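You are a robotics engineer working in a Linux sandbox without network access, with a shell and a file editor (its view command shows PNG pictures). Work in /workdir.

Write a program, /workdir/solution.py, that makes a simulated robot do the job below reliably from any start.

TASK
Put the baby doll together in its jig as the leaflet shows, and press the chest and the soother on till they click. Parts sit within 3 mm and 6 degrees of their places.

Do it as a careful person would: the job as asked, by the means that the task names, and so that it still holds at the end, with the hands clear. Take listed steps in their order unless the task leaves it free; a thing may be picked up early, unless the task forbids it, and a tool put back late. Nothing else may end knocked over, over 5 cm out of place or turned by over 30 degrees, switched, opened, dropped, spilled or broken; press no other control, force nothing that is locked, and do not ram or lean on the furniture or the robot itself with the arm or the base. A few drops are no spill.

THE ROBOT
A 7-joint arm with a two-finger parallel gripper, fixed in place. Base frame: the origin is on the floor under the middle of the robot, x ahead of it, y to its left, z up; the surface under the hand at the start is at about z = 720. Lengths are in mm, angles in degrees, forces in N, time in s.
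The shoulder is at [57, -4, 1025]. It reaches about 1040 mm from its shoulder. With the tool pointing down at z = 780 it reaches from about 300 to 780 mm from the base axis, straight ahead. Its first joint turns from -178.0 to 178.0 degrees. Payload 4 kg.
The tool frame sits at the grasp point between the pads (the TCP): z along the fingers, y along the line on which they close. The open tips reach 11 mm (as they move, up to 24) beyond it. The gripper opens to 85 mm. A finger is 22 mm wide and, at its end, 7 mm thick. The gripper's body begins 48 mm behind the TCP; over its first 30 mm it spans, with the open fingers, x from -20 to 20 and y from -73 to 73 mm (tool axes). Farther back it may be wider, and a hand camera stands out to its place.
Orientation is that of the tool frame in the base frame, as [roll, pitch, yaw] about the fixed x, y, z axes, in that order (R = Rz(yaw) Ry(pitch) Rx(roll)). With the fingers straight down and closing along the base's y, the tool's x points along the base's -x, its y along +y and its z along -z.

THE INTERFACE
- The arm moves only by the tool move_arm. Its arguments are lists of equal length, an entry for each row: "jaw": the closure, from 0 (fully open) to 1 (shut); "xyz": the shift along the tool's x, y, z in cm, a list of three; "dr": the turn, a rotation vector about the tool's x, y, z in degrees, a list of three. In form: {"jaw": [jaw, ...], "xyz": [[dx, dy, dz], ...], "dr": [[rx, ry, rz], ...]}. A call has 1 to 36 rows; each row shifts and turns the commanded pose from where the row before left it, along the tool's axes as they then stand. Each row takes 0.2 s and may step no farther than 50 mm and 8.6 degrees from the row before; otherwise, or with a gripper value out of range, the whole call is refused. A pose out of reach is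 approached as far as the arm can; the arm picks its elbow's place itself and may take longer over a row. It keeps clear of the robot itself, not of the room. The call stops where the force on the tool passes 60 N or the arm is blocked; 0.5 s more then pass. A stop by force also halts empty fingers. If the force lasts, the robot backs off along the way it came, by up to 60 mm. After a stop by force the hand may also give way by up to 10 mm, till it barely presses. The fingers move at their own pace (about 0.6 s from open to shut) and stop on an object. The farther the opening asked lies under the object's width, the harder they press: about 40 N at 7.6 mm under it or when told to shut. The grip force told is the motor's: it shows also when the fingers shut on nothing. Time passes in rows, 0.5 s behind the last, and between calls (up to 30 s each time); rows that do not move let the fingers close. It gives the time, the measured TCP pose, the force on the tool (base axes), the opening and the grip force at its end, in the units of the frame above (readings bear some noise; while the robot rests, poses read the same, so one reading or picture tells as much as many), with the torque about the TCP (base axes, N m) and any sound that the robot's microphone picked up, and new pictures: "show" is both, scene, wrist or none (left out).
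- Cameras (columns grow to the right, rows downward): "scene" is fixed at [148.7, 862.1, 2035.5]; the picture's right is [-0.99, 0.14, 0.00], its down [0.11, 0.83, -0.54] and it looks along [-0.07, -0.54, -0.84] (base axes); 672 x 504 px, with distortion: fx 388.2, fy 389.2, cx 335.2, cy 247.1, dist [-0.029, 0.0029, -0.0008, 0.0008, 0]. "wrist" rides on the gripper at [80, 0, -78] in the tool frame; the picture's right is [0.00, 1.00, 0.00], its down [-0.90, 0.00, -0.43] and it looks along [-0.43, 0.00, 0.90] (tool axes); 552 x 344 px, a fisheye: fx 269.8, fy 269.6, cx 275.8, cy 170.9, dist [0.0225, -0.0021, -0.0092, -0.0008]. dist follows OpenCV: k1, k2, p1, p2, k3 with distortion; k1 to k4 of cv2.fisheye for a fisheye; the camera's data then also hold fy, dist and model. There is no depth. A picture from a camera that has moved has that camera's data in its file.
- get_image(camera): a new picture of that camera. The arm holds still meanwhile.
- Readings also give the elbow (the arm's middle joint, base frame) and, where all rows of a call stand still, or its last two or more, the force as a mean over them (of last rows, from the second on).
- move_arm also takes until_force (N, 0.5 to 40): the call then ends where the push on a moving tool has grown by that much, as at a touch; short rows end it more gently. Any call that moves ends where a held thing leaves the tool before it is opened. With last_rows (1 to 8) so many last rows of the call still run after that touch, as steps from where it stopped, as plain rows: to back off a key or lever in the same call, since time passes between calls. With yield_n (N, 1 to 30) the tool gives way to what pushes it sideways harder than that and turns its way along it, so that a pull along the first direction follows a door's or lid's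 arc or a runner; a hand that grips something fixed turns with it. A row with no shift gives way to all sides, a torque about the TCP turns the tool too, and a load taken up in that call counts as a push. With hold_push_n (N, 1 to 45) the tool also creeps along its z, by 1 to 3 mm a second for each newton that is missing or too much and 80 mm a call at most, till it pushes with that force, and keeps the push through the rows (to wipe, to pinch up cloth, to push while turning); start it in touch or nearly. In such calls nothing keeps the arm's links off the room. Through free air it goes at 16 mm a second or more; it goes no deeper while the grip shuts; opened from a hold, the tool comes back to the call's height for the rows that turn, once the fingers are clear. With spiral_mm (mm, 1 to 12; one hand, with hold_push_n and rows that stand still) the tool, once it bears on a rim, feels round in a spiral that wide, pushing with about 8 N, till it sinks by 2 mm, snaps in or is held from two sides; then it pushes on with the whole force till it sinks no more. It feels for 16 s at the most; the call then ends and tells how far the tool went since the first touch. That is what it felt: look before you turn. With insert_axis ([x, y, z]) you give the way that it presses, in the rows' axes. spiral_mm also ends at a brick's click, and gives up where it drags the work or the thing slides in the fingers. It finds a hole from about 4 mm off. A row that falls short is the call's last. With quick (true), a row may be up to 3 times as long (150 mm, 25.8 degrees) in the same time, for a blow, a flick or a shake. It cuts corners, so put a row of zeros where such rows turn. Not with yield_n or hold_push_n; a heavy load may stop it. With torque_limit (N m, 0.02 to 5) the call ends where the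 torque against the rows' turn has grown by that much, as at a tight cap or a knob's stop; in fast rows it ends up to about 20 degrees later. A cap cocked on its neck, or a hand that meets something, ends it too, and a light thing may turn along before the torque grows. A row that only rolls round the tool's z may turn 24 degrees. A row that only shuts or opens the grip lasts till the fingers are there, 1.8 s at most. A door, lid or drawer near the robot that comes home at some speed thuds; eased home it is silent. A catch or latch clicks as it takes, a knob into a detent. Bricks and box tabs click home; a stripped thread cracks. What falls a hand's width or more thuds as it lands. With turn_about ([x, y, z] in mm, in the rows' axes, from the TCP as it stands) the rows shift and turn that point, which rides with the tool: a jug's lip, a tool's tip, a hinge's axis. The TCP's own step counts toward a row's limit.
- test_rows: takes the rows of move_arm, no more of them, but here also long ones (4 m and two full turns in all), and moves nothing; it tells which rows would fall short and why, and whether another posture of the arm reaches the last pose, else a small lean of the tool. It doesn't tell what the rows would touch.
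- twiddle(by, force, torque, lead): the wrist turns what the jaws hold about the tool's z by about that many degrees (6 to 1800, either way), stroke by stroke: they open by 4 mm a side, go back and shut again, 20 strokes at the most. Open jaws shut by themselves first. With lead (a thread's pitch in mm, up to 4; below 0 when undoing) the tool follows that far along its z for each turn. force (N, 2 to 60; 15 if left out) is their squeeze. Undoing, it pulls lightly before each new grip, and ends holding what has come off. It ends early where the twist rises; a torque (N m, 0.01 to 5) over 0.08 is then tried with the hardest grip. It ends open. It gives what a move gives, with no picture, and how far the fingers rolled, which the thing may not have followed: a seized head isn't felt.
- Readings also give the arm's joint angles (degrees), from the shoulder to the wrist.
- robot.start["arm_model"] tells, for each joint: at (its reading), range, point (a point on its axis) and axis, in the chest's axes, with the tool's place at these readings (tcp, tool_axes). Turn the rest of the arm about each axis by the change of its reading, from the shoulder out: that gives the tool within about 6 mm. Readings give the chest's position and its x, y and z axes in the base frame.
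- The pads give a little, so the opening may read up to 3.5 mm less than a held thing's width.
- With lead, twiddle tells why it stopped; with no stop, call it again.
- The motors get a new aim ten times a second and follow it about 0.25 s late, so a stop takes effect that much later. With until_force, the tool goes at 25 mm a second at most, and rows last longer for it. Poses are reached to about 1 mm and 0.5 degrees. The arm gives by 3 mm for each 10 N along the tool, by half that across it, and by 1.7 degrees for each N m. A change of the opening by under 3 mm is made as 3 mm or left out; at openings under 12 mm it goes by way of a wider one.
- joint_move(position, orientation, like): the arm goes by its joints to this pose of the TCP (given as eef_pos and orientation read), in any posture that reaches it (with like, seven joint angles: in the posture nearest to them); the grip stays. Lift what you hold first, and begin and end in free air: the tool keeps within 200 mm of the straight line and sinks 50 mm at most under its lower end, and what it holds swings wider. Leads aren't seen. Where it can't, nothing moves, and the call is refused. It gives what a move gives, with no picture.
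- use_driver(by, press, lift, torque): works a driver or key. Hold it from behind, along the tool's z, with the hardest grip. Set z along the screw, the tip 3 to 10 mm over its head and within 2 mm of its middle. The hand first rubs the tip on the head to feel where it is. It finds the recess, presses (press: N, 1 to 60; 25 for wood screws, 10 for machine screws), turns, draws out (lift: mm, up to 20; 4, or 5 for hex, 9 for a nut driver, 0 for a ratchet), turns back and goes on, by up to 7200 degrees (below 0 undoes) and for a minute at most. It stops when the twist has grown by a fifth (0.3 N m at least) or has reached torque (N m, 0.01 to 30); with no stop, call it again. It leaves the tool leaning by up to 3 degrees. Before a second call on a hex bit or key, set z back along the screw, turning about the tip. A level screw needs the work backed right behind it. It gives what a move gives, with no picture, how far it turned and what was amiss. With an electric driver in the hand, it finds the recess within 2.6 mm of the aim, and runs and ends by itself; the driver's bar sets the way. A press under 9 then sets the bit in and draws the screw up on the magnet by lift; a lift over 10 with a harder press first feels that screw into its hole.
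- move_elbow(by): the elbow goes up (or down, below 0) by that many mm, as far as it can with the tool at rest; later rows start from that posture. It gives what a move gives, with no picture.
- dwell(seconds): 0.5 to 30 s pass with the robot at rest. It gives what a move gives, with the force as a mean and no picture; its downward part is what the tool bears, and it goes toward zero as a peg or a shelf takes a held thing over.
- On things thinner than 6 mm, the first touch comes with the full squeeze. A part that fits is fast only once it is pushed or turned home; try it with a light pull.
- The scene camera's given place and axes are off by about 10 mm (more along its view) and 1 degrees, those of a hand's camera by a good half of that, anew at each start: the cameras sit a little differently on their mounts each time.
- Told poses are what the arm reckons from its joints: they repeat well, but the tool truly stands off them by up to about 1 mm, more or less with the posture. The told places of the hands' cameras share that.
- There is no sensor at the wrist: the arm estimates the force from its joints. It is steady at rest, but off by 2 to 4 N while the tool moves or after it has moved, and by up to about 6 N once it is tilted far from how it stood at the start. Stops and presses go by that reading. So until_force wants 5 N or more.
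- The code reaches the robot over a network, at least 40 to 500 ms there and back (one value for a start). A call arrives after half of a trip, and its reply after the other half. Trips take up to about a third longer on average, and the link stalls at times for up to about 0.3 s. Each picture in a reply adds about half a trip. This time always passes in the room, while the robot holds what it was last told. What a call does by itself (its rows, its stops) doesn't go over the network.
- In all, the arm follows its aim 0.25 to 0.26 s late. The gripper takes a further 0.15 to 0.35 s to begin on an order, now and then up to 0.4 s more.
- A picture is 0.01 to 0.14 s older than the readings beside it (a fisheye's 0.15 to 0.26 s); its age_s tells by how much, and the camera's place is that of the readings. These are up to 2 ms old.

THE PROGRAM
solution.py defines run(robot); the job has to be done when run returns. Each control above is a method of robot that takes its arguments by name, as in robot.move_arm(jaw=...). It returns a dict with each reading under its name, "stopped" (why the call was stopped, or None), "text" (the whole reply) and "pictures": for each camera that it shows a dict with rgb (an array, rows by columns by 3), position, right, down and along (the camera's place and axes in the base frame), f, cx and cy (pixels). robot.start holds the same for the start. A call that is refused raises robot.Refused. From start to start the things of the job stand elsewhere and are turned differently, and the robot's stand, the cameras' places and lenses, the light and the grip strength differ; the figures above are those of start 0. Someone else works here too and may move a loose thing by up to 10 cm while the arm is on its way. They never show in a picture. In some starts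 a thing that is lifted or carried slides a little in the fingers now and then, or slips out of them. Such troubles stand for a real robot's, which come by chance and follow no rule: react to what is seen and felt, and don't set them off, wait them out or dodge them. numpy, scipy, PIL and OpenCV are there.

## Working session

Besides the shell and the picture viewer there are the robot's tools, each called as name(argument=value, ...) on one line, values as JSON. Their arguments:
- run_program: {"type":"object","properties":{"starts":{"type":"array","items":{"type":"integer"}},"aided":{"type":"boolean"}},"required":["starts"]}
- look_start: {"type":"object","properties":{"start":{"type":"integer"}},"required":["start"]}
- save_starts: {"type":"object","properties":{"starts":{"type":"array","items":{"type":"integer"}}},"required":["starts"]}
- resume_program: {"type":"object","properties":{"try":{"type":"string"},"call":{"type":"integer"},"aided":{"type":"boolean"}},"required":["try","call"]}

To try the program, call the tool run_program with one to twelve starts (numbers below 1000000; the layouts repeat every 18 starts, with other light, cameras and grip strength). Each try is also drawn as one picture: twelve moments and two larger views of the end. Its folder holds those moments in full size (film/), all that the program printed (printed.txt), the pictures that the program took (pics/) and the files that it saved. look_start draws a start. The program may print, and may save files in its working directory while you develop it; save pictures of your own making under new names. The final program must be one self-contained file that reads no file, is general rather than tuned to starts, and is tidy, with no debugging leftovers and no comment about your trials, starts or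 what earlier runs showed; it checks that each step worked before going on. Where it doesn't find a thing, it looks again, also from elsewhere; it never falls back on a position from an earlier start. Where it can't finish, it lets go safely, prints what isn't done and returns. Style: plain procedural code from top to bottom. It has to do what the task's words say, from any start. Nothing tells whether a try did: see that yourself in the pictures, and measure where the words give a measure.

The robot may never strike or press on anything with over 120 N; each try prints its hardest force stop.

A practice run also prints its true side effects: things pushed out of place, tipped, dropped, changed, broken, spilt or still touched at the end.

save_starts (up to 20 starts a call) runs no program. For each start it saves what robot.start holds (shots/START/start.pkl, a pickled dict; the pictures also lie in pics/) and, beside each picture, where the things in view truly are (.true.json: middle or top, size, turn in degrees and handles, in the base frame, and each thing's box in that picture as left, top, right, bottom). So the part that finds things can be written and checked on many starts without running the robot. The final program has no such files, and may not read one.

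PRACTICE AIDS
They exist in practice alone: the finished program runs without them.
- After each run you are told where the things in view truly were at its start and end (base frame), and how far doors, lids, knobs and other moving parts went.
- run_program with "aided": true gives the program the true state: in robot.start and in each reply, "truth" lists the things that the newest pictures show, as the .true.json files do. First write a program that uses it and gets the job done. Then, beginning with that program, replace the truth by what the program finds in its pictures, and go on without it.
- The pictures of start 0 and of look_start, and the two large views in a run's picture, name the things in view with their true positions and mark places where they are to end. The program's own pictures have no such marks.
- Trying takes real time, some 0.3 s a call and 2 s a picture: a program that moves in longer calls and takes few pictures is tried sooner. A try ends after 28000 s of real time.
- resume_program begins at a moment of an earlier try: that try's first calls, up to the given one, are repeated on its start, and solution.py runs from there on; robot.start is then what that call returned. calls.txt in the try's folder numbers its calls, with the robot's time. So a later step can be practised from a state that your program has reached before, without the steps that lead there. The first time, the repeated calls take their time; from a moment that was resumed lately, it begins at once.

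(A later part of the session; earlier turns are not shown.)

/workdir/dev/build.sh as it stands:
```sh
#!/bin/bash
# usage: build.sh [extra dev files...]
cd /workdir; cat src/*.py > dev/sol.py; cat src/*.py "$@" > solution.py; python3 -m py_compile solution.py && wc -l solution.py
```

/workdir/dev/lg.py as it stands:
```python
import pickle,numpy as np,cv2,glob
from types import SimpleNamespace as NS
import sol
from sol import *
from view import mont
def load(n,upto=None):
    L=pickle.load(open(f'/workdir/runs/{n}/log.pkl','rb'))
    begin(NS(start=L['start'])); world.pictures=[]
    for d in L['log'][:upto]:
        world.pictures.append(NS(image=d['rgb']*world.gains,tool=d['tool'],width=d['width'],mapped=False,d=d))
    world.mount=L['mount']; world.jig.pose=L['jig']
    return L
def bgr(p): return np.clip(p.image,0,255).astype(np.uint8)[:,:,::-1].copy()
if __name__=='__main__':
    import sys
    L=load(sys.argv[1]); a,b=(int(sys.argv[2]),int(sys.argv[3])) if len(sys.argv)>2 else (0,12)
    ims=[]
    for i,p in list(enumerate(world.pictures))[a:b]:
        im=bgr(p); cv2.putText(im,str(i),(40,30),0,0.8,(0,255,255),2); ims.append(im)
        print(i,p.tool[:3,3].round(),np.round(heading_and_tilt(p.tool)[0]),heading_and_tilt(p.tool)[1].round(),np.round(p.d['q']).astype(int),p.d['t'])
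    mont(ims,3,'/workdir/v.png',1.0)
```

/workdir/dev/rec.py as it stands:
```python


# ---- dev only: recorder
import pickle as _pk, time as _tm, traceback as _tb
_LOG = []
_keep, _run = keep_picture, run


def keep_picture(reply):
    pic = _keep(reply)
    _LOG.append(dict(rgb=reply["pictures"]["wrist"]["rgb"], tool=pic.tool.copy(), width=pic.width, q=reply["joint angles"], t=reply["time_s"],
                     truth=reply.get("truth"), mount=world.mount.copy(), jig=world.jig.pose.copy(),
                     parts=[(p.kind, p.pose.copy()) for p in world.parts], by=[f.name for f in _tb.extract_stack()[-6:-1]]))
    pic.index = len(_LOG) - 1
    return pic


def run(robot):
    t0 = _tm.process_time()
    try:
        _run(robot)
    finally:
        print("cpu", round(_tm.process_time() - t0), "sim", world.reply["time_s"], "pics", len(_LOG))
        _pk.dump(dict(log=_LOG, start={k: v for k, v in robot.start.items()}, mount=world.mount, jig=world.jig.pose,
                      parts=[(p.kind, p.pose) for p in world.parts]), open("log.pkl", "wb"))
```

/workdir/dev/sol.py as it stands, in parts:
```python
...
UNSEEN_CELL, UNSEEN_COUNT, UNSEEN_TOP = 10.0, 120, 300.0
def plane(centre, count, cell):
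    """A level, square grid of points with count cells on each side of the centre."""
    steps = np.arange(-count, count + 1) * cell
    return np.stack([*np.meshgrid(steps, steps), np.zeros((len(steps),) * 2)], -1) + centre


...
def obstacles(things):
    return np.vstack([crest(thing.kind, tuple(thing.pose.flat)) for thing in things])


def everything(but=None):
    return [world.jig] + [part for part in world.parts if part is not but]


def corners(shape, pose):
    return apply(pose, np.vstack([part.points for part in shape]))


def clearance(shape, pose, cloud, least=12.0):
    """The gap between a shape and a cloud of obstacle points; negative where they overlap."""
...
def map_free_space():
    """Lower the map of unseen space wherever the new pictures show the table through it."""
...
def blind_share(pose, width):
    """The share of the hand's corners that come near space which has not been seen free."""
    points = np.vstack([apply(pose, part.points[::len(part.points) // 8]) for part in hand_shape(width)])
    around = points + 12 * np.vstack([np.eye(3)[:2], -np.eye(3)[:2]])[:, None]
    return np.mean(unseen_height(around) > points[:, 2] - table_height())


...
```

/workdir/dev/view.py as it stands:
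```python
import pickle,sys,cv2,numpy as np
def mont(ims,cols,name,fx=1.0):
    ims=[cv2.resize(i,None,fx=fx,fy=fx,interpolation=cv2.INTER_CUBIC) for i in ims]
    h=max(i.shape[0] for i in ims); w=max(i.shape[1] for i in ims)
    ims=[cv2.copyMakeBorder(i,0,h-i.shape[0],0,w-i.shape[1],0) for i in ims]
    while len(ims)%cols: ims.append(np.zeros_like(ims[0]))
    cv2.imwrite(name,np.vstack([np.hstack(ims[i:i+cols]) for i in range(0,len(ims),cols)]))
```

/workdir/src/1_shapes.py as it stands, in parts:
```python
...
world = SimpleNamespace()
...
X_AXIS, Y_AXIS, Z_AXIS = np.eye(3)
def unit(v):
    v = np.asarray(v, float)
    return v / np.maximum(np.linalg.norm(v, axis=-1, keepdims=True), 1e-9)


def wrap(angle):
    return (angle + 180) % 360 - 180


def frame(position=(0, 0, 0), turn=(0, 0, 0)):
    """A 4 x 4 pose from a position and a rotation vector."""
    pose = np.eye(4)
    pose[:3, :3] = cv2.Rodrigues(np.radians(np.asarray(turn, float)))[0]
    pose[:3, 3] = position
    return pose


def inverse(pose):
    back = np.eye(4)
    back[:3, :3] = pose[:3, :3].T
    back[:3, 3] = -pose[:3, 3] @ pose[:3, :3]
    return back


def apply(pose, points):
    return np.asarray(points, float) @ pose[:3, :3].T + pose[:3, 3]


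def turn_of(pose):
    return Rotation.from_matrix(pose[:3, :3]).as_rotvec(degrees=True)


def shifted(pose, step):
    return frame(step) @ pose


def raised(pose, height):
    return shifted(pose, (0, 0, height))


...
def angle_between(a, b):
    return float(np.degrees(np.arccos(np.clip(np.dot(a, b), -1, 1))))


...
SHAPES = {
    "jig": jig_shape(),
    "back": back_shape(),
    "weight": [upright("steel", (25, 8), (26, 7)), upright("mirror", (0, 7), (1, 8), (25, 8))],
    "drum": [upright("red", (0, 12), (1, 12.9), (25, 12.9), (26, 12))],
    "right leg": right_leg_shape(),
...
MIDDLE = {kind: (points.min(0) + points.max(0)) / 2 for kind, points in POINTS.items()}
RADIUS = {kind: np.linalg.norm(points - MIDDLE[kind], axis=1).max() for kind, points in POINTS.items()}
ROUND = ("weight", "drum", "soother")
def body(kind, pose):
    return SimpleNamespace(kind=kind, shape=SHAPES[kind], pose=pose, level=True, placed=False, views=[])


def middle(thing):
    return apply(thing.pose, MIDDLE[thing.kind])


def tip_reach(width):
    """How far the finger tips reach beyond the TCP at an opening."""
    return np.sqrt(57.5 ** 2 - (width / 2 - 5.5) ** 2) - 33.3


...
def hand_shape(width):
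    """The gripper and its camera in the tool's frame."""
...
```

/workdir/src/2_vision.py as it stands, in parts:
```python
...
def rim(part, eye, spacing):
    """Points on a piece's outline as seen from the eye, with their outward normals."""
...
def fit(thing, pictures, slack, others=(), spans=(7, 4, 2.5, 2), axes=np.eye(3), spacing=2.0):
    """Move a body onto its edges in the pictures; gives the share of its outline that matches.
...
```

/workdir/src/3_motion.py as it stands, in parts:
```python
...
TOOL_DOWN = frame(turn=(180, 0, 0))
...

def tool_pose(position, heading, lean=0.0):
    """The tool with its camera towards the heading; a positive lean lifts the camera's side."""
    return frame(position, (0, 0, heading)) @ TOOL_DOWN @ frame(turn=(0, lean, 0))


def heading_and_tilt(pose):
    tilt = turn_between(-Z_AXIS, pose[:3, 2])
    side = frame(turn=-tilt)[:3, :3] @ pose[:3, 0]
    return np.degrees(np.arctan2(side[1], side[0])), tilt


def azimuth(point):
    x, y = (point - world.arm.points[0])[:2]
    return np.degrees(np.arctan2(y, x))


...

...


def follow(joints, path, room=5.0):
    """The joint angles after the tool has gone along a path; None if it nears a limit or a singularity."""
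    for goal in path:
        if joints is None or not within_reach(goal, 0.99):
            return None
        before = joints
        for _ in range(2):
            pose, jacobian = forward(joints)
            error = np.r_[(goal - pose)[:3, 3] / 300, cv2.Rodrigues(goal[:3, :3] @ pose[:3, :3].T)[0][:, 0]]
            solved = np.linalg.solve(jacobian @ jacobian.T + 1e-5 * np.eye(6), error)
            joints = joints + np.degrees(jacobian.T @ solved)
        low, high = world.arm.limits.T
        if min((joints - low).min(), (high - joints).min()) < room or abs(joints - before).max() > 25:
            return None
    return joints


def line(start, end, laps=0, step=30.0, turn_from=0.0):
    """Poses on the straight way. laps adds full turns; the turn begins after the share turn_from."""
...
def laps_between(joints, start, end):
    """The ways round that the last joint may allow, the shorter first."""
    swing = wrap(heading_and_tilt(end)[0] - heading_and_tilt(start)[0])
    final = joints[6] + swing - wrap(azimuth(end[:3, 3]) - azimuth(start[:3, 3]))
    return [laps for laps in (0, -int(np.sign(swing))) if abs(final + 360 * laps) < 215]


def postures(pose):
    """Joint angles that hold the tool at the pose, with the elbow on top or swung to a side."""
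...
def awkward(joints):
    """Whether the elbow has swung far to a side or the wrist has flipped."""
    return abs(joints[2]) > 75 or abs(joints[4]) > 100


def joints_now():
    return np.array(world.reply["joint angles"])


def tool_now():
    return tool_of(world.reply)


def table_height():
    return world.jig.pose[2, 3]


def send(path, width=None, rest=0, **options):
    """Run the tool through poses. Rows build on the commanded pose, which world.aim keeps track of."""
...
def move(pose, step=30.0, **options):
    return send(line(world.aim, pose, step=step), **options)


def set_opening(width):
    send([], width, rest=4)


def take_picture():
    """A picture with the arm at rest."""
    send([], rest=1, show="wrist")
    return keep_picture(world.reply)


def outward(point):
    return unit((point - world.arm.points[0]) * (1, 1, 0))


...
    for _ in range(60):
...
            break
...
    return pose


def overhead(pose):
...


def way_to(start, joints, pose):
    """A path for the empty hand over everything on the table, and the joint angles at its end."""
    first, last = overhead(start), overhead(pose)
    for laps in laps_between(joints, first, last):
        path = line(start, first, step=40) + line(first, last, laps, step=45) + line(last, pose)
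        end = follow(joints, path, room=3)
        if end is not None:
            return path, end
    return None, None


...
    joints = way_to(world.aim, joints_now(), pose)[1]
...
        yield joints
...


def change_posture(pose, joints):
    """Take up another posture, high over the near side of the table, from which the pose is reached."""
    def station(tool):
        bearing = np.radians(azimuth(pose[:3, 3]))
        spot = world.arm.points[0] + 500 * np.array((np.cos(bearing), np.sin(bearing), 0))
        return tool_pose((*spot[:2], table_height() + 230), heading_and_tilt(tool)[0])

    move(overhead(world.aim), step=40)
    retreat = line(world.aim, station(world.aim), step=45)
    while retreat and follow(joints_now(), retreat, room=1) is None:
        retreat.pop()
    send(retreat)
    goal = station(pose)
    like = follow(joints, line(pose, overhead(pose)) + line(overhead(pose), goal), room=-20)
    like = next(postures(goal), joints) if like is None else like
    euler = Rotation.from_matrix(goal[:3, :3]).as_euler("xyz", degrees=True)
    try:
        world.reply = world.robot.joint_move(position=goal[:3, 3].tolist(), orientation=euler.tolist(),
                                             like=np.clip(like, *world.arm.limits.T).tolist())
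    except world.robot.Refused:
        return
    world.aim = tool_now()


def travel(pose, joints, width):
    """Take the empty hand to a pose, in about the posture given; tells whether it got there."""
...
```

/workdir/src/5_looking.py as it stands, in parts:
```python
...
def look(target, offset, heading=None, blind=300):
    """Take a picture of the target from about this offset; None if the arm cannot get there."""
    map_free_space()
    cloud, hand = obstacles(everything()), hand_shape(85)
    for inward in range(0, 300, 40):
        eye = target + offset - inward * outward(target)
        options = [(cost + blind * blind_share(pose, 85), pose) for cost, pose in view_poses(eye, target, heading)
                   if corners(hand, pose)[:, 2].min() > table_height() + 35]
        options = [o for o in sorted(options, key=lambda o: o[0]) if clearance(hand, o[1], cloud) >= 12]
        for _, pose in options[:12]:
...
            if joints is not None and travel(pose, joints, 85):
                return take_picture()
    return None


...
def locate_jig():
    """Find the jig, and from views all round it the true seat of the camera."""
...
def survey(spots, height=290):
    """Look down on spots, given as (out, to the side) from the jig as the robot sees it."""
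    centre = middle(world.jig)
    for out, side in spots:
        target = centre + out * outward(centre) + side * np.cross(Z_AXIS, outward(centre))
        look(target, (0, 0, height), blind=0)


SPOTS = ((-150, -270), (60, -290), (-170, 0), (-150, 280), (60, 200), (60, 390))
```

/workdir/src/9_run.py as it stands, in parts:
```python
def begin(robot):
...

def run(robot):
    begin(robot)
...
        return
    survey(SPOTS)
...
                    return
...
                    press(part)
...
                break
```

```bash
cd /workdir && cat > src/7_planning.py <<'EOF'


# ---------------------------------------------------------------- planning

def mirrored_grips(grips):
    return [((x, -y, z), -heading, floor, width, cost) for (x, y, z), heading, floor, width, cost in grips]


LEG_GRIPS = [((37, -7.7, 13.5), -25, 5, 22.5, 0), ((41, -9.5, 13.5), -25, 6, 22, 1),
             ((37, -7.7, 13.5), -25, 2, 22.5, 2), ((60, -11.4, 11), 8.4, 3, 18.5, 8)]
ARM_GRIPS = [((0.3, -21.5, 11.5), 94, 3.5, 18.4, 0), ((0.3, -21.5, 11.5), 94, 2, 18.4, 1),
             ((-13, -42.4, 9), 11, 2, 14.5, 8)]

# The point between the pads, the direction along them, the tips' lowest height, the width, a cost.
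GRIPS = {
    "back": [((2, 0, 18), 0, 8, 57.6, 0), ((2, 0, 18), 0, 3, 57.6, 2), ((0, 0, 18), 90, 8, 75.6, 9)],
    "chest": [((5, 0, 11.5), 0, 3, 57.4, 0), ((0, 0, 11.5), 90, 2, 75.4, 12)],
    "weight": [((0, 0, 25), 0, floor, 16, cost) for floor, cost in ((12, 0), (18, 1), (20.5, 3), (22, 6))],
    "drum": [((0, 0, 25), 0, floor, 25.8, cost) for floor, cost in ((12, 0), (18, 1), (20.5, 3), (22, 6))],
    "soother": [((0, 0, 15), 0, 8, 12, 0)],
    "head": [((-45, 0, 31), 0, 17, 55, 0), ((-49, 0, 31), 0, 17, 53, 2)],
    "right leg": LEG_GRIPS, "left leg": mirrored_grips(LEG_GRIPS),
    "right arm": ARM_GRIPS, "left arm": mirrored_grips(ARM_GRIPS),
}
LEANS = (0, 15, -15, 28, -28, 40, -40, 50, 60)
HOVER, OPEN_BY, RELEASE_BY = 60, 11, 6


def lying(part):
    return part.kind in ROUND and part.pose[2, 2] < 0.6


def grip_pose(contact, heading, floor, width, lean, slide):
    """The tool's pose with the contact well inside the pads and their lowest corner at the floor."""
    depth, sin, cos = contact[2] - floor, abs(np.sin(np.radians(lean))), np.cos(np.radians(lean))
    inside = min(11, depth / (2 * sin + 1e-9))
    behind = (depth - inside * sin) / cos
    return tool_pose(contact, heading, lean) @ frame((np.sign(lean) * (11 - inside) + slide, 0,
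                                                      behind - tip_reach(width)))


def grips(part):
    """Ways to hold a part: the tool's pose in the part's frame, the width and a cost."""
    if lying(part):
        width = GRIPS[part.kind][0][3]
        contact = apply(part.pose, (0, 0, 0.7 * 2 * MIDDLE[part.kind][2])) + (0, 0, 2)
        heading = np.degrees(np.arctan2(part.pose[1, 2], part.pose[0, 2]))
        floor = max(contact[2] - 10, corners(part.shape, part.pose)[:, 2].min() + 1.5)
        for (side, sign), lean in product(((0, -1), (180, 1)), (15, 25, 35, 45, 55)):
            tool = grip_pose(contact, heading + side, floor, width, sign * lean, 0)
            yield inverse(part.pose) @ tool, width, abs(lean - 40) / 3
        return
    for (contact, heading, floor, width, cost), lean in product(GRIPS[part.kind], LEANS):
        for side in (0,) if part.kind in ROUND else (0, 180):
            for slide in (0, 4.5, -4.5) if part.kind in ROUND and lean == 0 else (0,):
                yield (grip_pose(contact, heading + side, floor, width, lean, slide), width,
                       cost + abs(slide) / 3 + (abs(lean) / 9) ** 1.7)


def backed_off(pose, distance=HOVER):
    return pose @ frame((0, 0, -distance))


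def hand_cost(pose, opening, cloud):
    """How tight or doubtful a place is for the hand; infinite where it cannot go."""
    hand = hand_shape(round(opening))
    if not within_reach(pose) or corners(hand, pose)[:, 2].min() < table_height() + 0.8:
        return np.inf
    gap = clearance(hand, pose, cloud, 6.0)
    roll = abs(wrap(heading_and_tilt(pose)[0] - azimuth(pose[:3, 3])))
    if gap < 0.5:
        return np.inf
    return 12 / (gap + 0.3) + 200 * blind_share(pose, round(opening)) + max(roll - 150, 0) / 5


def spins(pose, free):
    return [pose @ frame(turn=(0, 0, spin)) for spin in (range(0, 360, 15) if free else (0,))]


def lifted(pose, height):
    return drawn_in(raised(pose, height))


def carry_path(part, held, width, start, end, joints):
    """A low, clear path for the hand with a part in it from one pose to another, or None."""
    cloud, hand, best = obstacles(everything(but=part)), hand_shape(round(width)), (0.12, None)
    floor = max(start[2, 3], end[2, 3])
    for laps, height, detour in product(laps_between(joints, start, end), (28, 50, 75, 110), (0, 90)):
        first, last = lifted(start, floor + height - start[2, 3]), lifted(end, floor + height - end[2, 3])
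        across = line(first, last, laps, step=25)
        bulge = detour * np.minimum(2 * np.sin(np.linspace(0, np.pi, len(across) + 1)[1:]), 1)
        across = [shifted(pose, -b * outward(pose[:3, 3])) for pose, b in zip(across, bulge)]
        if (abs(np.diff(bulge, prepend=0)).max() > 22
                or any(min(clearance(part.shape, pose @ held, cloud), clearance(hand, pose, cloud)) < 9
                       for pose in across)):
            continue
        blind = max(blind_share(pose, round(width)) for pose in across)
        path = line(start, first, step=15) + across
        if blind < best[0] - 0.01 and follow(joints, path + line(last, end), room=4) is not None:
            best = blind, path
            if blind < 0.02:
                break
    return best[1]


def plan_transfer(part, goals, limit=np.inf):
    """The best way to take a part to one of the goals, each given with a cost; None if there is none."""
    map_free_space()
    all_round, others = obstacles(everything()), obstacles(everything(but=part))
    is_round, options = part.kind in ROUND, []
    for grip, width, cost in sorted(grips(part), key=lambda g: g[2]):
        if cost + 4 > min([limit] + [option[0] + 8 for option in options]):
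            break
        picks = [(hand_cost(pose @ grip, min(width + OPEN_BY, 85), all_round), pose @ grip)
                 for pose in spins(part.pose, is_round and not lying(part))]
        picks = sorted((pick for pick in picks if pick[0] < np.inf), key=lambda pick: pick[0])[:12]
        places = [(extra + hand_cost(pose @ grip, width + RELEASE_BY, others), pose @ grip)
                  for extra, goal in (goals if picks else ()) for pose in spins(goal, is_round)]
        for (pick_cost, pick), (place_cost, place) in product(picks, places):
            turn = abs(wrap(heading_and_tilt(pick)[0] - heading_and_tilt(place)[0])) if place_cost < np.inf else 0
            if cost + pick_cost + place_cost < limit:
                options.append((cost + pick_cost + place_cost + turn / 90, pick, place, grip, width))
    for cost, pick, place, grip, width in sorted(options, key=lambda option: option[0])[:40]:
        for joints in ways_of_standing(backed_off(pick)):
            at_pick = follow(joints, line(backed_off(pick), pick))
            if at_pick is not None and carry_path(part, inverse(grip), width, pick, place, at_pick):
                return SimpleNamespace(cost=cost, grip=inverse(part.pose) @ pick, width=width, joints=joints,
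                                       goal=place @ inverse(grip))
    return None


def free_spots(part, count=5):
    """Poses on clear table near the robot where a part can be set down the right way up, with costs."""
    map_free_space()
    grid = plane((0, 0, table_height()), UNSEEN_COUNT, UNSEEN_CELL)
    taken = world.unseen > 15
    cells = np.round(obstacles(everything(but=part))[:, :2] / UNSEEN_CELL).astype(int) + UNSEEN_COUNT
    taken[tuple(np.clip(cells, 0, 2 * UNSEEN_COUNT).T[::-1])] = True
    room = cv2.distanceTransform(np.uint8(~taken), cv2.DIST_L2, 5) * UNSEEN_CELL - RADIUS[part.kind]
    radius = np.linalg.norm((grid - world.arm.points[0])[..., :2], axis=-1)
    cost = (np.linalg.norm(grid - middle(part), axis=-1) / 60 + np.maximum(65 - room, 0) / 5
            + np.maximum(abs(radius - 540) - 90, 0) / 8 + 100 * (room < 18))
    for _ in range(count):
        spot = grid[np.unravel_index(cost.argmin(), cost.shape)]
        yaw = np.degrees(np.arctan2(part.pose[1, 0], part.pose[0, 0])) + azimuth(spot) - azimuth(middle(part))
        for turn in (0,) if part.kind in ROUND else (0, 50, -50):
            yield cost.min() + abs(turn) / 50, frame(spot, (0, 0, yaw + turn)) @ frame(MIDDLE[part.kind] * (-1, -1, 0))
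        cost[np.linalg.norm(grid - spot, axis=-1) < 70] = np.inf
EOF
cat > src/8_handling.py <<'EOF'


# ---------------------------------------------------------------- handling

# The leaflet's steps: the part, what takes it, and its place in the frame of that.
STEPS = (("back", "jig", (0, 0, 12)),
         ("weight", "back", (15.2, 11.3, 3)), ("weight", "back", (15.2, -11.3, 3)), ("drum", "back", (-12.2, 0, 3)),
         ("right leg", "back", (31.1, -14, 3.5)), ("left leg", "back", (31.1, 14, 3.5)),
         ("right arm", "back", (-21.75, -22, 6.5)), ("left arm", "back", (-21.75, 22, 6.5)),
         ("head", "back", (-31.1, 0, -5.8)), ("chest", "back", (0, 0, 20)), ("soother", "head", (-25.5, 0, 51.5)))
LEVEL_SLACK = (2, 2, 0.02, 0.01, 0.01, 2)


def ease_to(pose, force=7, step=2.5):
    """Go to a pose under guard, making up on the way for what the arm lags; False if it touched."""
    path = line(world.aim, pose, step=2 * step)
    if not send(path[:len(path) // 2], until_force=force):
        return False
    lag = np.clip((world.aim - tool_now())[:3, 3], -1.5, 1.5)
    return move(shifted(pose, lag), step=step, until_force=force)


def holding(width):
    return width - 6 < world.reply["width"] < width + 6


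def pick_up(part, plan):
    """Grip a part as planned; gives its pose in the tool's frame, or None with the hand empty."""
    opening = min(plan.width + OPEN_BY, 85)
    if not travel(backed_off(part.pose @ plan.grip), plan.joints, opening):
        return None
    set_opening(opening)
    if not still_there(part, take_picture()):
        return None
    pick = part.pose @ plan.grip
    if move(backed_off(pick, 38), step=12) and ease_to(pick):
        set_opening(plan.width - 9)
        if holding(plan.width):
            held = inverse(tool_now()) @ part.pose
            return shifted(held, (0, (apply(inverse(plan.grip), MIDDLE[part.kind])
                                      - apply(held, MIDDLE[part.kind]))[1], 0))
        set_opening(opening)
    move(backed_off(world.aim), step=15)
    return None


def see_in_hand(part, held, picture):
    """The pose of a held part in the tool's frame, as a picture shows it."""
    part.pose = picture.tool @ held
    fit(part, [picture], (1, 1, 0.03, 0.05, 0.05, 0.01 if part.kind in ROUND else 2), everything(),
        axes=picture.tool[:3, :3])
    return inverse(picture.tool) @ part.pose


def lower(part, held, goal):
    """Lower a held part onto its goal until it touches; gives how high above the goal it then is."""
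    place = goal @ inverse(held)
    if ease_to(raised(place, 11), step=1.5):
        lag = np.clip((world.aim - tool_now())[:3, 3], -1.5, 1.5)
        move(shifted(raised(place, -4), lag), step=1.0, until_force=5)
    return (tool_now() - place)[2, 3]


def feel_in(part, held, goal):
    """Feel round for the opening with a part that has landed on its rim."""
    down = -world.aim[2, :3]
    send([], rest=3, hold_push_n=9, spiral_mm=3, insert_axis=down.tolist())
    world.aim = tool_now()
    return (tool_now() @ held - goal)[2, 3]


def let_go(part, held, width):
    part.pose = tool_now() @ held
    set_opening(min(width + RELEASE_BY, 85))
    move(backed_off(world.aim, 16), step=4)
    move(backed_off(world.aim, HOVER - 16), step=20)


def transfer(part, plan, receiver=None):
    """Pick a part up and put it down as planned, on the table or in the body that receives it."""
    held = pick_up(part, plan)
    if held is None:
        return False
    seat = inverse(receiver.pose) @ plan.goal if receiver else None
    goal = plan.goal
    path = carry_path(part, held, plan.width, world.aim, goal @ inverse(held), joints_now())
    if path is None:
        let_go(part, held, plan.width)
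        return False
    if send(path) and move(raised(goal @ inverse(held), 24), step=12):
        picture = take_picture()
        held = see_in_hand(part, held, picture)
        if receiver:
            fit(receiver, [picture], LEVEL_SLACK, everything(), spans=(5, 3, 2, 2))
            goal = receiver.pose @ seat
    if not holding(plan.width):
        set_opening(85)
        return False
    if lower(part, held, goal) > 3 and receiver and part.kind not in ("chest", "soother"):
        feel_in(part, held, goal)
    let_go(part, held, plan.width)
    return True


def press(part):
    """Push a part down with the shut finger tips; tells whether it clicked."""
    top = apply(part.pose, (0, 0, 2 * MIDDLE[part.kind][2]))
    cloud = obstacles(everything(but=part))
    poses = [raised(tool_pose(top, heading), tip_reach(0)) for heading in range(0, 360, 15)]
    now = heading_and_tilt(world.aim)[0]
    pose = min(poses, key=lambda p: hand_cost(p, 0, cloud) + abs(wrap(heading_and_tilt(p)[0] - now)) / 90)
    set_opening(0)
    if not travel(raised(pose, 25), next(ways_of_standing(raised(pose, 25))), 0):
        return False
    ease_to(raised(pose, 5))
    move(raised(pose, -8), step=1.0, until_force=6)
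    send([], rest=12, hold_push_n=45)
    world.aim = tool_now()
    move(raised(pose, HOVER), step=10)
    return True
EOF
cat > src/6_finding.py <<'EOF'


def refit(part, pictures):
    slack = (3, 3, 0.02, 0.01, 0.01, 0.01 if part.kind in ROUND else 4) if part.level else (3, 3, 3, 5, 5, 0.01 if part.kind in ROUND else 4)
    return fit(part, pictures, slack, everything())


def still_there(part, picture):
    part.views = part.views[-2:] + [picture]
    before = middle(part)
    return refit(part, part.views) > 0.35 and np.linalg.norm(middle(part) - before) < 4


def examine(part):
    centre = middle(part)
    side = np.cross(Z_AXIS, outward(centre))
    part.views = [view for view in (look(centre, (0, 0, 165) + sign * 55 * side) for sign in (1, -1)) if view]
    return refit(part, part.views) > 0.35
EOF
python3 - <<'EOF'
p='/workdir/src/3_motion.py'; s=open(p).read()
a=s.index('def rise('); b=s.index('def way_to')
s=s[:a]+'''def outward(point):
    return unit((point - world.arm.points[0]) * (1, 1, 0))


def drawn_in(pose):
    """The pose, moved towards the robot as far as its reach requires."""
    for _ in range(60):
        if within_reach(pose, 0.98):
            break
        pose = shifted(pose, -5 * outward(pose[:3, 3]))
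    return pose


def overhead(pose):
    """The pose at travel height and well within the arm's sweep."""
    beyond = np.linalg.norm((pose[:3, 3] - world.arm.points[0])[:2]) - TRAVEL_RADIUS
    pose = shifted(pose, -max(beyond, 0) * outward(pose[:3, 3]))
    return drawn_in(raised(pose, max(table_height() + TRAVEL_HEIGHT - pose[2, 3], 0)))


'''+s[b:]
s=s.replace('TRAVEL_HEIGHT = 135','TRAVEL_HEIGHT, TRAVEL_RADIUS = 135, 710')
s=s.replace('''def within_reach(pose):
    return np.linalg.norm(apply(pose, world.arm.wrist) - world.arm.points[1]) < 0.985 * world.arm.links''','''def within_reach(pose, share=0.985):
    return np.linalg.norm(apply(pose, world.arm.wrist) - world.arm.points[1]) < share * world.arm.links''')
s=s.replace('''def change_posture(''','''def ways_of_standing(pose):
    """Joint angles for a pose: those that the present posture leads to, then others."""
    joints = way_to(world.aim, joints_now(), pose)[1]
    if joints is not None and not awkward(joints):
        yield joints
    yield from postures(pose)


def change_posture(''')
s=s.replace('not within_reach(goal):\n            return None','not within_reach(goal, 0.99):\n            return None')
open(p,'w').write(s)
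p='/workdir/src/5_looking.py'; s=open(p).read()
s=s.replace('''def outward(point):
    return unit((point - world.arm.points[0]) * (1, 1, 0))


''','')
s=s.replace('''            joints = way_to(world.aim, joints_now(), pose)[1]
            joints = next(postures(pose), None) if joints is None or awkward(joints) else joints
''','''            joints = next(ways_of_standing(pose), None)
''')
open(p,'w').write(s)
p='/workdir/src/1_shapes.py'; s=open(p).read()
s=s.replace("shape=SHAPES[kind], pose=pose)","shape=SHAPES[kind], pose=pose, level=True, placed=False, views=[])")
open(p,'w').write(s)
p='/workdir/src/9_run.py'; s=open(p).read()
s=s[:s.index('def run(')]+'''def run(robot):
    begin(robot)
    if not locate_jig():
        print("Not done: the jig was not found.")
        return
    survey(SPOTS)
    find_parts()
    for kind, taker, place in STEPS:
        part = next(p for p in world.parts if p.kind == kind and not p.placed)
        receiver = next(p for p in everything() if p.kind == taker)
        for attempt in range(4):
            if not examine(part):
                print("not seen", kind)
            plan = plan_transfer(part, [(0, receiver.pose @ frame(place))], 30)
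            if plan is None:
                plan = plan_transfer(part, list(free_spots(part)))
                if plan is None:
                    print("no plan", kind)
                    return
                transfer(part, plan)
                part.level = True
                part.pose = plan.goal
            elif transfer(part, plan, receiver):
                part.placed = True
                part.level = False
                if kind in ("chest", "soother"):
                    examine(part)
                    press(part)
                examine(part)
                break
'''
open(p,'w').write(s)
EOF
cat > dev/trace.py <<'EOF'


# ---- dev only: tracing
_NAMES = {"doll back": "back", "doll chest": "chest", "doll head": "head", "left doll arm": "left arm", "right doll arm": "right arm",
          "left doll leg": "left leg", "right doll leg": "right leg", "steel weight": "weight", "voice drum": "drum", "soother": "soother"}
_TR = open("trace.txt", "w")
def _say(*a):
    print(f"[{world.reply['time_s']:.0f} p{len(_LOG)-1}]", *a, file=_TR, flush=True)
def _r(v, n=1): return np.round(np.asarray(v, float), n).tolist()
def _ps(pose): return f"{_r(pose[:3,3])} r{_r(turn_of(pose))}"
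def _truth(part):
    for d in _LOG[::-1][:1]:
        c = [t for t in d["truth"] or [] if _NAMES.get(t["name"]) == part.kind]
        if c:
            t = min(c, key=lambda t: np.linalg.norm(middle(part) - t["centre"]))
            yaw = np.degrees(np.arctan2(part.pose[1, 0], part.pose[0, 0]))
            return f"ERR {_r(middle(part) - t['centre'])} yaw {'' if part.kind in ROUND else round(wrap(yaw - t['yaw']),1)} truetilt {t['tilt']}"
    return ""
def _wrap(name, after):
    f = globals().get(name)
    if f is None: return
    def g(*a, **k):
        b = [x.pose.copy() for x in a[:1] if hasattr(x, "pose")]
        t = _tm.process_time(); r = f(*a, **k)
        after(r, b[0] if b else None, _tm.process_time() - t, *a, **k)
        return r
    globals()[name] = g
def _afit(r, b, t, thing, pictures, *a, **k):
    caller = _tb.extract_stack()[-3].name
    if caller in ("refit", "see_in_hand", "transfer", "check"):
        _say(" fit", caller, thing.kind, len(pictures), f"sc {r:.2f} mv", _r(middle(thing) - apply(b, MIDDLE[thing.kind])), _r(turn_of(thing.pose @ inverse(b))), _truth(thing))
_wrap("fit", _afit)
def _asend(r, b, t, path, *a, **k):
    rp = world.reply; txt = rp["text"]
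    snd = [l for l in txt.splitlines() if "sound" in l.lower() or "click" in l.lower() or "thud" in l.lower()]
    if rp["stopped"] or snd or "hold_push_n" in k:
        _say("  send", {x: y for x, y in k.items() if x != "insert_axis"}, "STOP", rp["stopped"], snd, "at", rp["eef_pos"], "F", rp["wrist_force"], "w", rp["width"], txt[:300].replace("\n", " | ") if "spiral_mm" in k else "")
_wrap("send", _asend)
_wrap("plan_transfer", lambda r, b, t, part, goals, *a: _say("PLAN", part.kind, len(goals), f"{t:.1f}s", None if r is None else
      f"cost {r.cost:.1f} pick {_r((part.pose @ r.grip)[:3,3],0)} h{heading_and_tilt(part.pose @ r.grip)[0]:.0f} lean {angle_between((part.pose @ r.grip)[:3,2], -Z_AXIS):.0f} grip {_r(r.grip[:3,3])} goal {_r(r.goal[:3,3],0)} j {_r(r.joints,0)}"))
_wrap("pick_up", lambda r, b, t, part, plan: _say("PICK", part.kind, r is not None, "w", world.reply["width"], "f", world.reply["grasp_force"], "off", _r((inverse(part.pose @ plan.grip) @ tool_now())[:3, 3])))
_wrap("lower", lambda r, b, t, part, held, goal, *a: _say("LOWER", part.kind, f"h {r:.1f}", "xy", _r((tool_now() @ held - goal)[:2, 3], 2), "F", world.reply["wrist_force"], "w", world.reply["width"]))
_wrap("feel_in", lambda r, b, t, part, held, goal, *a: _say("FEEL", part.kind, f"h {r:.1f}", "xy", _r((tool_now() @ held - goal)[:2, 3], 2)))
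_wrap("change_posture", lambda r, b, t, *a: _say("  posture", _r(joints_now(), 0)))
_wrap("press", lambda r, b, t, *a: _say("PRESS", r))
_wrap("calibrate", lambda r, b, t, *a: _say("CAL", round(r, 2), _ps(world.jig.pose), _r(world.mount[:3, 3])))
_wrap("examine", lambda r, b, t, part, *a: _say("EXAM", part.kind, r, "in jig", _ps(inverse(world.jig.pose) @ part.pose), f"{t:.1f}s"))
EOF
cat > dev/seed.py <<'EOF'


# ---- dev only: parts seeded from the truth
def find_parts():
    found = {}
    for d in _LOG:
        for t in d["truth"]:
            if t["name"] in _NAMES:
                found[(t["name"], round(t["centre"][0] / 20), round(t["centre"][1] / 20))] = t
    for t in found.values():
        kind = _NAMES[t["name"]]
        part = body(kind, frame(t["centre"], (0, 0, t["yaw"])) @ frame(-MIDDLE[kind]))
        part.level = t["foot_top_z"][0] < 721 and t["tilt"] < 1
        if part.level:
            part.pose[2, 3] = table_height()
        world.parts.append(part)
    _say("parts", [p.kind for p in world.parts])
EOF
dev/build.sh dev/rec.py dev/trace.py dev/seed.py
cat > dev/t5.py <<'EOF'
from lg import *
import time
L=load('007_start0')
_LOG=L['log']; exec(open('trace.py').read().split('_TR =')[0]); _say=print; exec(open('seed.py').read())
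find_parts()
world.reply=dict(world.reply); world.reply['joint angles']=_LOG[-1]['q']; world.aim=_LOG[-1]['tool']
t=time.time(); map_free_space(); print(time.time()-t)
cv2.imwrite('/workdir/v.png',cv2.resize(np.uint8(world.unseen[60:200,130:240]*0.85),None,fx=5,fy=5,interpolation=0))
for kind,taker,place in STEPS:
    part=next(p for p in world.parts if p.kind==kind and not p.placed); rec=next(p for p in everything() if p.kind==taker)
    t=time.time(); r=plan_transfer(part,[(0,rec.pose@frame(place))],30)
    if r is None:
        print('stage'); r=plan_transfer(part,list(free_spots(part)))
    if r: print(kind,round(time.time()-t,1),round(r.cost,1),r.grip[:3,3].round(1),heading_and_tilt(r.goal@r.grip),r.joints.round())
    else: print(kind,None)
    part.pose=rec.pose@frame(place); part.placed=True
EOF
cd dev && python3 t5.py
```

```text
1376 solution.py
parts ['back', 'right leg', 'right arm', 'left leg', 'left arm', 'head', 'weight', 'weight', 'drum', 'chest', 'soother']
0.702190637588501
back 0.2 6.5 [ 2.  -0.  27.3] (np.float64(90.1822115874581), array([-0.00011896,  0.00032663,  0.        ])) [ 20.  56.  -7.  61.   7.  63. -15.]
weight 2.5 8.4 [ 0.   0.  44.6] (np.float64(-29.817788412541887), array([-0.00011896,  0.00032663,  0.        ])) [ -7.  58.   6.  53.  -5.  69. -41.]
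weight 3.0 10.5 [ 2.3  3.9 44.6] (np.float64(-149.81778841254197), array([-0.00011896,  0.00032663,  0.        ])) [ -5.  38.  -2.  96.   2.  45. -14.]
drum 3.1 10.8 [-0.9  3.2 46.3] (np.float64(-164.8177922661034), array([-3.92846173, 14.47679453,  0.        ])) [ 11.  49.  23.  79.  -3.  53. -81.]
right leg 0.2 5.1 [37.  -7.7 28.9] (np.float64(-114.81778841254193), array([-0.00011896,  0.00032663,  0.        ])) [ -9.  43.  25.  94. -23.  48. -87.]
left leg 0.2 7.9 [41.   9.5 29.9] (np.float64(115.1822115874581), array([-0.00011896,  0.00032663,  0.        ])) [-38.  59. -36.  66.  33.  65. 130.]
right arm 0.2 17.1 [  0.3 -21.5  27.6] (np.float64(4.182211587458098), array([-0.00011896,  0.00032663,  0.        ])) [  44.   41.   36.  105.  -33.   45. -164.]
stage
left arm None
head 0.2 5.5 [-45.    0.   36.8] (np.float64(-89.8177884125419), array([-0.00011896,  0.00032663,  0.        ])) [  4.  35.  -4. 105.   3.  40. -18.]
chest 0.1 13.1 [ 1.5  0.  24.5] (np.float64(-89.81774536194632), array([-15.00004309,  -0.04738368,   0.        ])) [ 26.  64.  -4.  47.  10.  56. -25.]
soother 0.9 7.3 [ 0.   0.  32.2] (np.float64(60.18221158745808), array([-0.00011896,  0.00032663,  0.        ])) [ -3.  72. -33.  28.  31.  83. 136.]
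```

View /workdir/v.png

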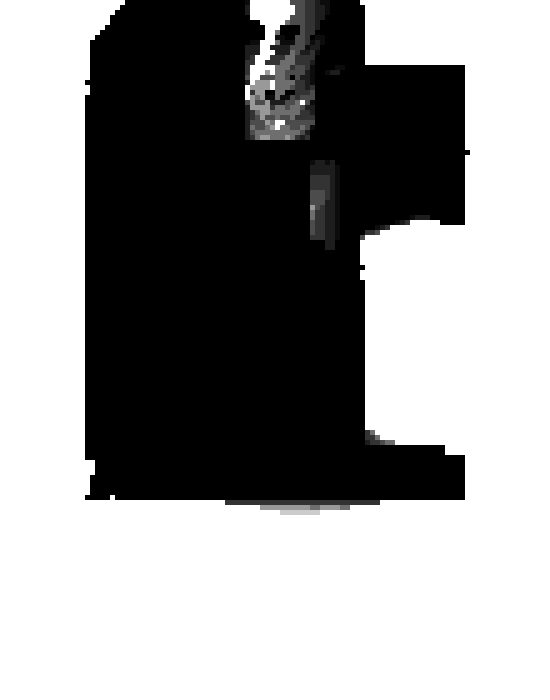

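```bash
cd /workdir/dev && cat > t6.py <<'EOF'
from lg import *
import time
L=load('007_start0')
_LOG=L['log']; exec(open('trace.py').read().split('_TR =')[0]); _say=print; exec(open('seed.py').read())
find_parts()
world.reply=dict(world.reply); world.reply['joint angles']=_LOG[-1]['q']; world.aim=_LOG[-1]['tool']
map_free_space()
part=next(p for p in world.parts if p.kind=='left arm')
cl=obstacles(everything())
for g,w,c in sorted(grips(part),key=lambda g:g[2])[:24]:
    p=part.pose@g
    print(round(c,1),np.round(heading_and_tilt(p)[0]),heading_and_tilt(p)[1].round(),within_reach(p),round(clearance(hand_shape(round(w+11)),p,cl,6),1),round(blind_share(p,round(w+11)),2),round(hand_cost(p,w+11,cl),1))
EOF
python3 t6.py
```

```text
parts ['back', 'right leg', 'right arm', 'left leg', 'left arm', 'head', 'weight', 'weight', 'drum', 'chest', 'soother']
0.0 -77.0 [-0.  0.  0.] False 1.1 0.05 inf
0.0 103.0 [ 0. -0.  0.] False 1.1 0.04 inf
1.0 -77.0 [-0.  0.  0.] False 1.1 0.05 inf
1.0 103.0 [ 0. -0.  0.] False 1.1 0.04 inf
2.4 -77.0 [-15.  -3.   0.] False 1.7 0.02 inf
2.4 103.0 [15.  3. -0.] False 1.4 0.06 inf
2.4 -77.0 [15.  3. -0.] False 1.4 0.07 inf
2.4 103.0 [-15.  -3.   0.] False 1.7 0.02 inf
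3.4 -77.0 [-15.  -3.   0.] False 1.7 0.02 inf
3.4 103.0 [15.  3. -0.] False 0.7 0.06 inf
3.4 -77.0 [15.  3. -0.] False 0.7 0.07 inf
3.4 103.0 [-15.  -3.   0.] False 1.7 0.02 inf
6.9 -77.0 [-27.  -6.   0.] False 3.1 0.01 inf
6.9 103.0 [27.  6. -0.] False 2.9 0.08 inf
6.9 -77.0 [27.  6. -0.] False 2.9 0.1 inf
6.9 103.0 [-27.  -6.   0.] False 3.1 0.01 inf
7.9 -77.0 [-27.  -6.   0.] False 1.8 0.01 inf
7.9 103.0 [27.  6. -0.] False 2.0 0.08 inf
7.9 -77.0 [27.  6. -0.] False 2.0 0.1 inf
7.9 103.0 [-27.  -6.   0.] False 1.8 0.01 inf
8.0 6.0 [-0. -0.  0.] False -3.1 0.03 inf
8.0 -174.0 [ 0.  0. -0.] False -3.1 0.0 inf
10.4 6.0 [  2. -15.   0.] True -2.4 0.01 inf
10.4 -174.0 [-2. 15.  0.] False -3.5 0.02 inf
```

```bash
cd /workdir/dev && cat > t7.py <<'EOF'
import json,numpy as np
for s in range(18):
    T={}
    for c in ('scene','wrist'):
        for t in json.load(open(f'/workdir/shots/{s}/pics/000_{c}.true.json'))['things']: T[(t['name'],tuple(t['centre']))]=t
    o=[]
    for t in T.values():
        x,y,z=t['centre']; r=np.hypot(x-60,y); 
        if r>690 and 'tape' not in t['name']: o.append(f"{t['name'].replace('doll ','')} r{r:.0f} rel{(t['yaw']-np.degrees(np.arctan2(y,x-60))+180)%360-180:.0f}")
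    print(s,len(T),'; '.join(o))
EOF
python3 t7.py
```

```text
0 11 left arm r724 rel-0; chest r761 rel-18; soother r706 rel-171
1 11 right arm r720 rel177; steel weight r694 rel39
2 16 left arm r714 rel-117; head r871 rel-76; steel weight r781 rel-70; chest r816 rel44
3 11 left arm r729 rel83; steel weight r795 rel-60; voice drum r706 rel81
4 14 head r737 rel151; parts holder r717 rel-51; leaflet r867 rel-93
5 11 left arm r822 rel-18; steel weight r714 rel141
6 11 back r699 rel-0; right arm r776 rel-172; steel weight r752 rel52; chest r748 rel-15
7 11 steel weight r701 rel160; voice drum r806 rel83; chest r790 rel34
8 11 left arm r714 rel169; head r726 rel164; voice drum r691 rel166
9 11 right arm r754 rel60; steel weight r788 rel-69; voice drum r725 rel119
10 10 left arm r705 rel121; chest r828 rel69
11 14 left arm r726 rel-33; steel weight r714 rel13; steel weight r800 rel-127; parts holder r693 rel-78
12 11 right arm r757 rel-87; chest r881 rel105; soother r719 rel35
13 13 back r849 rel167; soother r813 rel-167; leaflet r854 rel-91; parts holder r739 rel-66
14 16 head r712 rel63; steel weight r804 rel100; voice drum r701 rel-120; chest r918 rel-128; soother r722 rel3; spindle r697 rel-61; peg holder r691 rel-67
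15 11 back r757 rel-160; right leg r699 rel-79
16 11 left arm r715 rel-120; voice drum r766 rel137; chest r766 rel119
17 11 back r700 rel144; right arm r877 rel141; left arm r765 rel-46
```

```bash
cd /workdir && python3 - <<'EOF'
p='/workdir/src/7_planning.py'; s=open(p).read()
s=s.replace('''((60, -11.4, 11), 8.4, 3, 18.5, 8)]''','''((60, -11.4, 11), 8.4, 3, 18.5, 8),
             *(((80, -10, 27), heading, 18, 14.8, 14) for heading in (45, 90, 135))]''')
s=s.replace('''((-13, -42.4, 9), 11, 2, 14.5, 8)]''','''((3, -24.2, 11.5), 0, 2, 48.4, 10)]''')
s=s.replace('''((-49, 0, 31), 0, 17, 53, 2)],''','''((-49, 0, 31), 0, 17, 53, 2),
             ((-44, 0, 31), 35, 17, 56, 10), ((-44, 0, 31), -35, 17, 56, 10)],''')
open(p,'w').write(s)
EOF
dev/build.sh dev/rec.py dev/trace.py dev/seed.py; cd dev && python3 t5.py | cut -c1-150
```

```text
1378 solution.py
parts ['back', 'right leg', 'right arm', 'left leg', 'left arm', 'head', 'weight', 'weight', 'drum', 'chest', 'soother']
0.8008646965026855
back 0.3 6.5 [ 2.  -0.  27.3] (np.float64(90.1822115874581), array([-0.00011896,  0.00032663,  0.        ])) [ 20.  56.  -7.  61.   7.  63. -15.]
weight 2.7 8.4 [ 0.   0.  44.6] (np.float64(-29.817788412541887), array([-0.00011896,  0.00032663,  0.        ])) [ -7.  58.   6.  53.  -5.  69. -41.]
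weight 3.7 10.5 [ 2.3  3.9 44.6] (np.float64(-149.81778841254197), array([-0.00011896,  0.00032663,  0.        ])) [ -5.  38.  -2.  96.   2.  45. -14.
drum 3.4 10.8 [-0.9  3.2 46.3] (np.float64(-164.8177922661034), array([-3.92846173, 14.47679453,  0.        ])) [ 11.  49.  23.  79.  -3.  53. -81.]
right leg 0.2 5.1 [37.  -7.7 28.9] (np.float64(-114.81778841254193), array([-0.00011896,  0.00032663,  0.        ])) [ -9.  43.  25.  94. -23.  48. -8
left leg 0.2 7.9 [41.   9.5 29.9] (np.float64(115.1822115874581), array([-0.00011896,  0.00032663,  0.        ])) [-38.  59. -36.  66.  33.  65. 130.]
right arm 0.3 17.1 [  0.3 -21.5  27.6] (np.float64(4.182211587458098), array([-0.00011896,  0.00032663,  0.        ])) [  44.   41.   36.  105.  -33. 
stage
left arm 0.2 24.7 [-3.6 24.2 25.8] (np.float64(26.041117807543575), array([ 12.29244927, -25.15741821,   0.        ])) [ 12.  52.  -8.  81.  18.  20. 
head 0.2 5.5 [-45.    0.   36.8] (np.float64(-89.8177884125419), array([-0.00011896,  0.00032663,  0.        ])) [  4.  35.  -4. 105.   3.  40. -18.]
chest 0.1 13.1 [ 1.5  0.  24.5] (np.float64(-89.81774536194632), array([-15.00004309,  -0.04738368,   0.        ])) [ 26.  64.  -4.  47.  10.  56. -25
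soother 1.0 7.3 [ 0.   0.  32.2] (np.float64(60.18221158745808), array([-0.00011896,  0.00032663,  0.        ])) [ -3.  72. -33.  28.  31.  83. 136.]
```

run_program(starts=[0], aided=true)

```text
start 0: the program crashed; ended at 1092 s after 478 calls; force stops 0; side effects: none; picture: runs/008_start0/film.png
truly, at the start (base frame, mm): doll back middle [642.0, 245.0, 732.0], turned -168.0 degrees; right doll leg middle [518.0, -218.0, 736.0], turned -106.0 degrees; right doll arm middle [487.0, 140.0, 729.0], turned 92.0 degrees; left doll leg middle [620.0, -237.0, 736.0], turned -77.0 degrees; left doll arm middle [752.0, 213.0, 729.0], turned 17.0 degrees; doll head middle [510.0, 47.0, 750.0], turned -9.0 degrees; steel weight middle [702.0, -102.0, 733.0], turned -128.0 degrees; steel weight middle [548.0, -29.0, 733.0], turned 104.0 degrees; voice drum middle [629.0, -115.0, 733.0], turned -13.0 degrees; doll chest middle [749.0, 323.0, 728.0], turned 7.0 degrees; soother middle [764.0, 47.0, 728.0], turned -167.0 degrees
truly, at the end (base frame, mm): doll back middle [658.0, 42.0, 745.0], turned -90.0 degrees; right doll leg middle [518.0, -218.0, 736.0], turned -106.0 degrees; right doll arm middle [487.0, 140.0, 729.0], turned 92.0 degrees; left doll leg middle [643.0, -160.0, 736.0], turned -83.0 degrees; left doll arm middle [752.0, 213.0, 729.0], turned 17.0 degrees; doll head middle [510.0, 47.0, 750.0], turned -9.0 degrees; steel weight middle [651.0, 29.0, 751.0], turned -38.0 degrees; voice drum middle [658.0, 54.0, 749.0], turned -85.0 degrees; doll chest middle [749.0, 323.0, 728.0], turned 7.0 degrees; soother middle [764.0, 47.0, 728.0], turned -167.0 degrees; headboard middle [648.0, -345.0, 773.0], turned -90.0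 degrees; footboard middle [648.0, -395.0, 773.0], turned -90.0 degrees; spindle middle [618.0, -445.0, 767.0], turned -90.0 degrees; peg holder middle [648.0, -416.0, 728.0], turned -90.0 degrees; spindle middle [618.0, -491.0, 767.0], turned -90.0 degrees; spindle middle [678.0, -445.0, 767.0], turned -90.0 degrees
cpu 22 sim 1092.3 pics 37
Traceback (most recent call last):
  File "solution.py", line 1310, in run
    _run(robot)
    ~~~~^^^^^^^
  File "solution.py", line 1271, in run
    if not examine(part):
           ~~~~~~~^^^^^^
  File "solution.py", line 1338, in g
    t = _tm.process_time(); r = f(*a, **k)
                                ~^^^^^^^^^
  File "solution.py", line 977, in examine
    return refit(part, part.views) > 0.35
           ~~~~~^^^^^^^^^^^^^^^^^^
  File "solution.py", line 964, in refit
    return fit(part, pictures, slack, everything())
  File "solution.py", line 1338, in g
    t = _tm.process_time(); r = f(*a, **k)
                                ~^^^^^^^^^
  File "solution.py", line 490, in fit
    rates, gaps = np.vstack(rates), np.concatenate(gaps)
                  ~~~~~~~~~^^^^^^^
ValueError: need at least one array to concatenate
```

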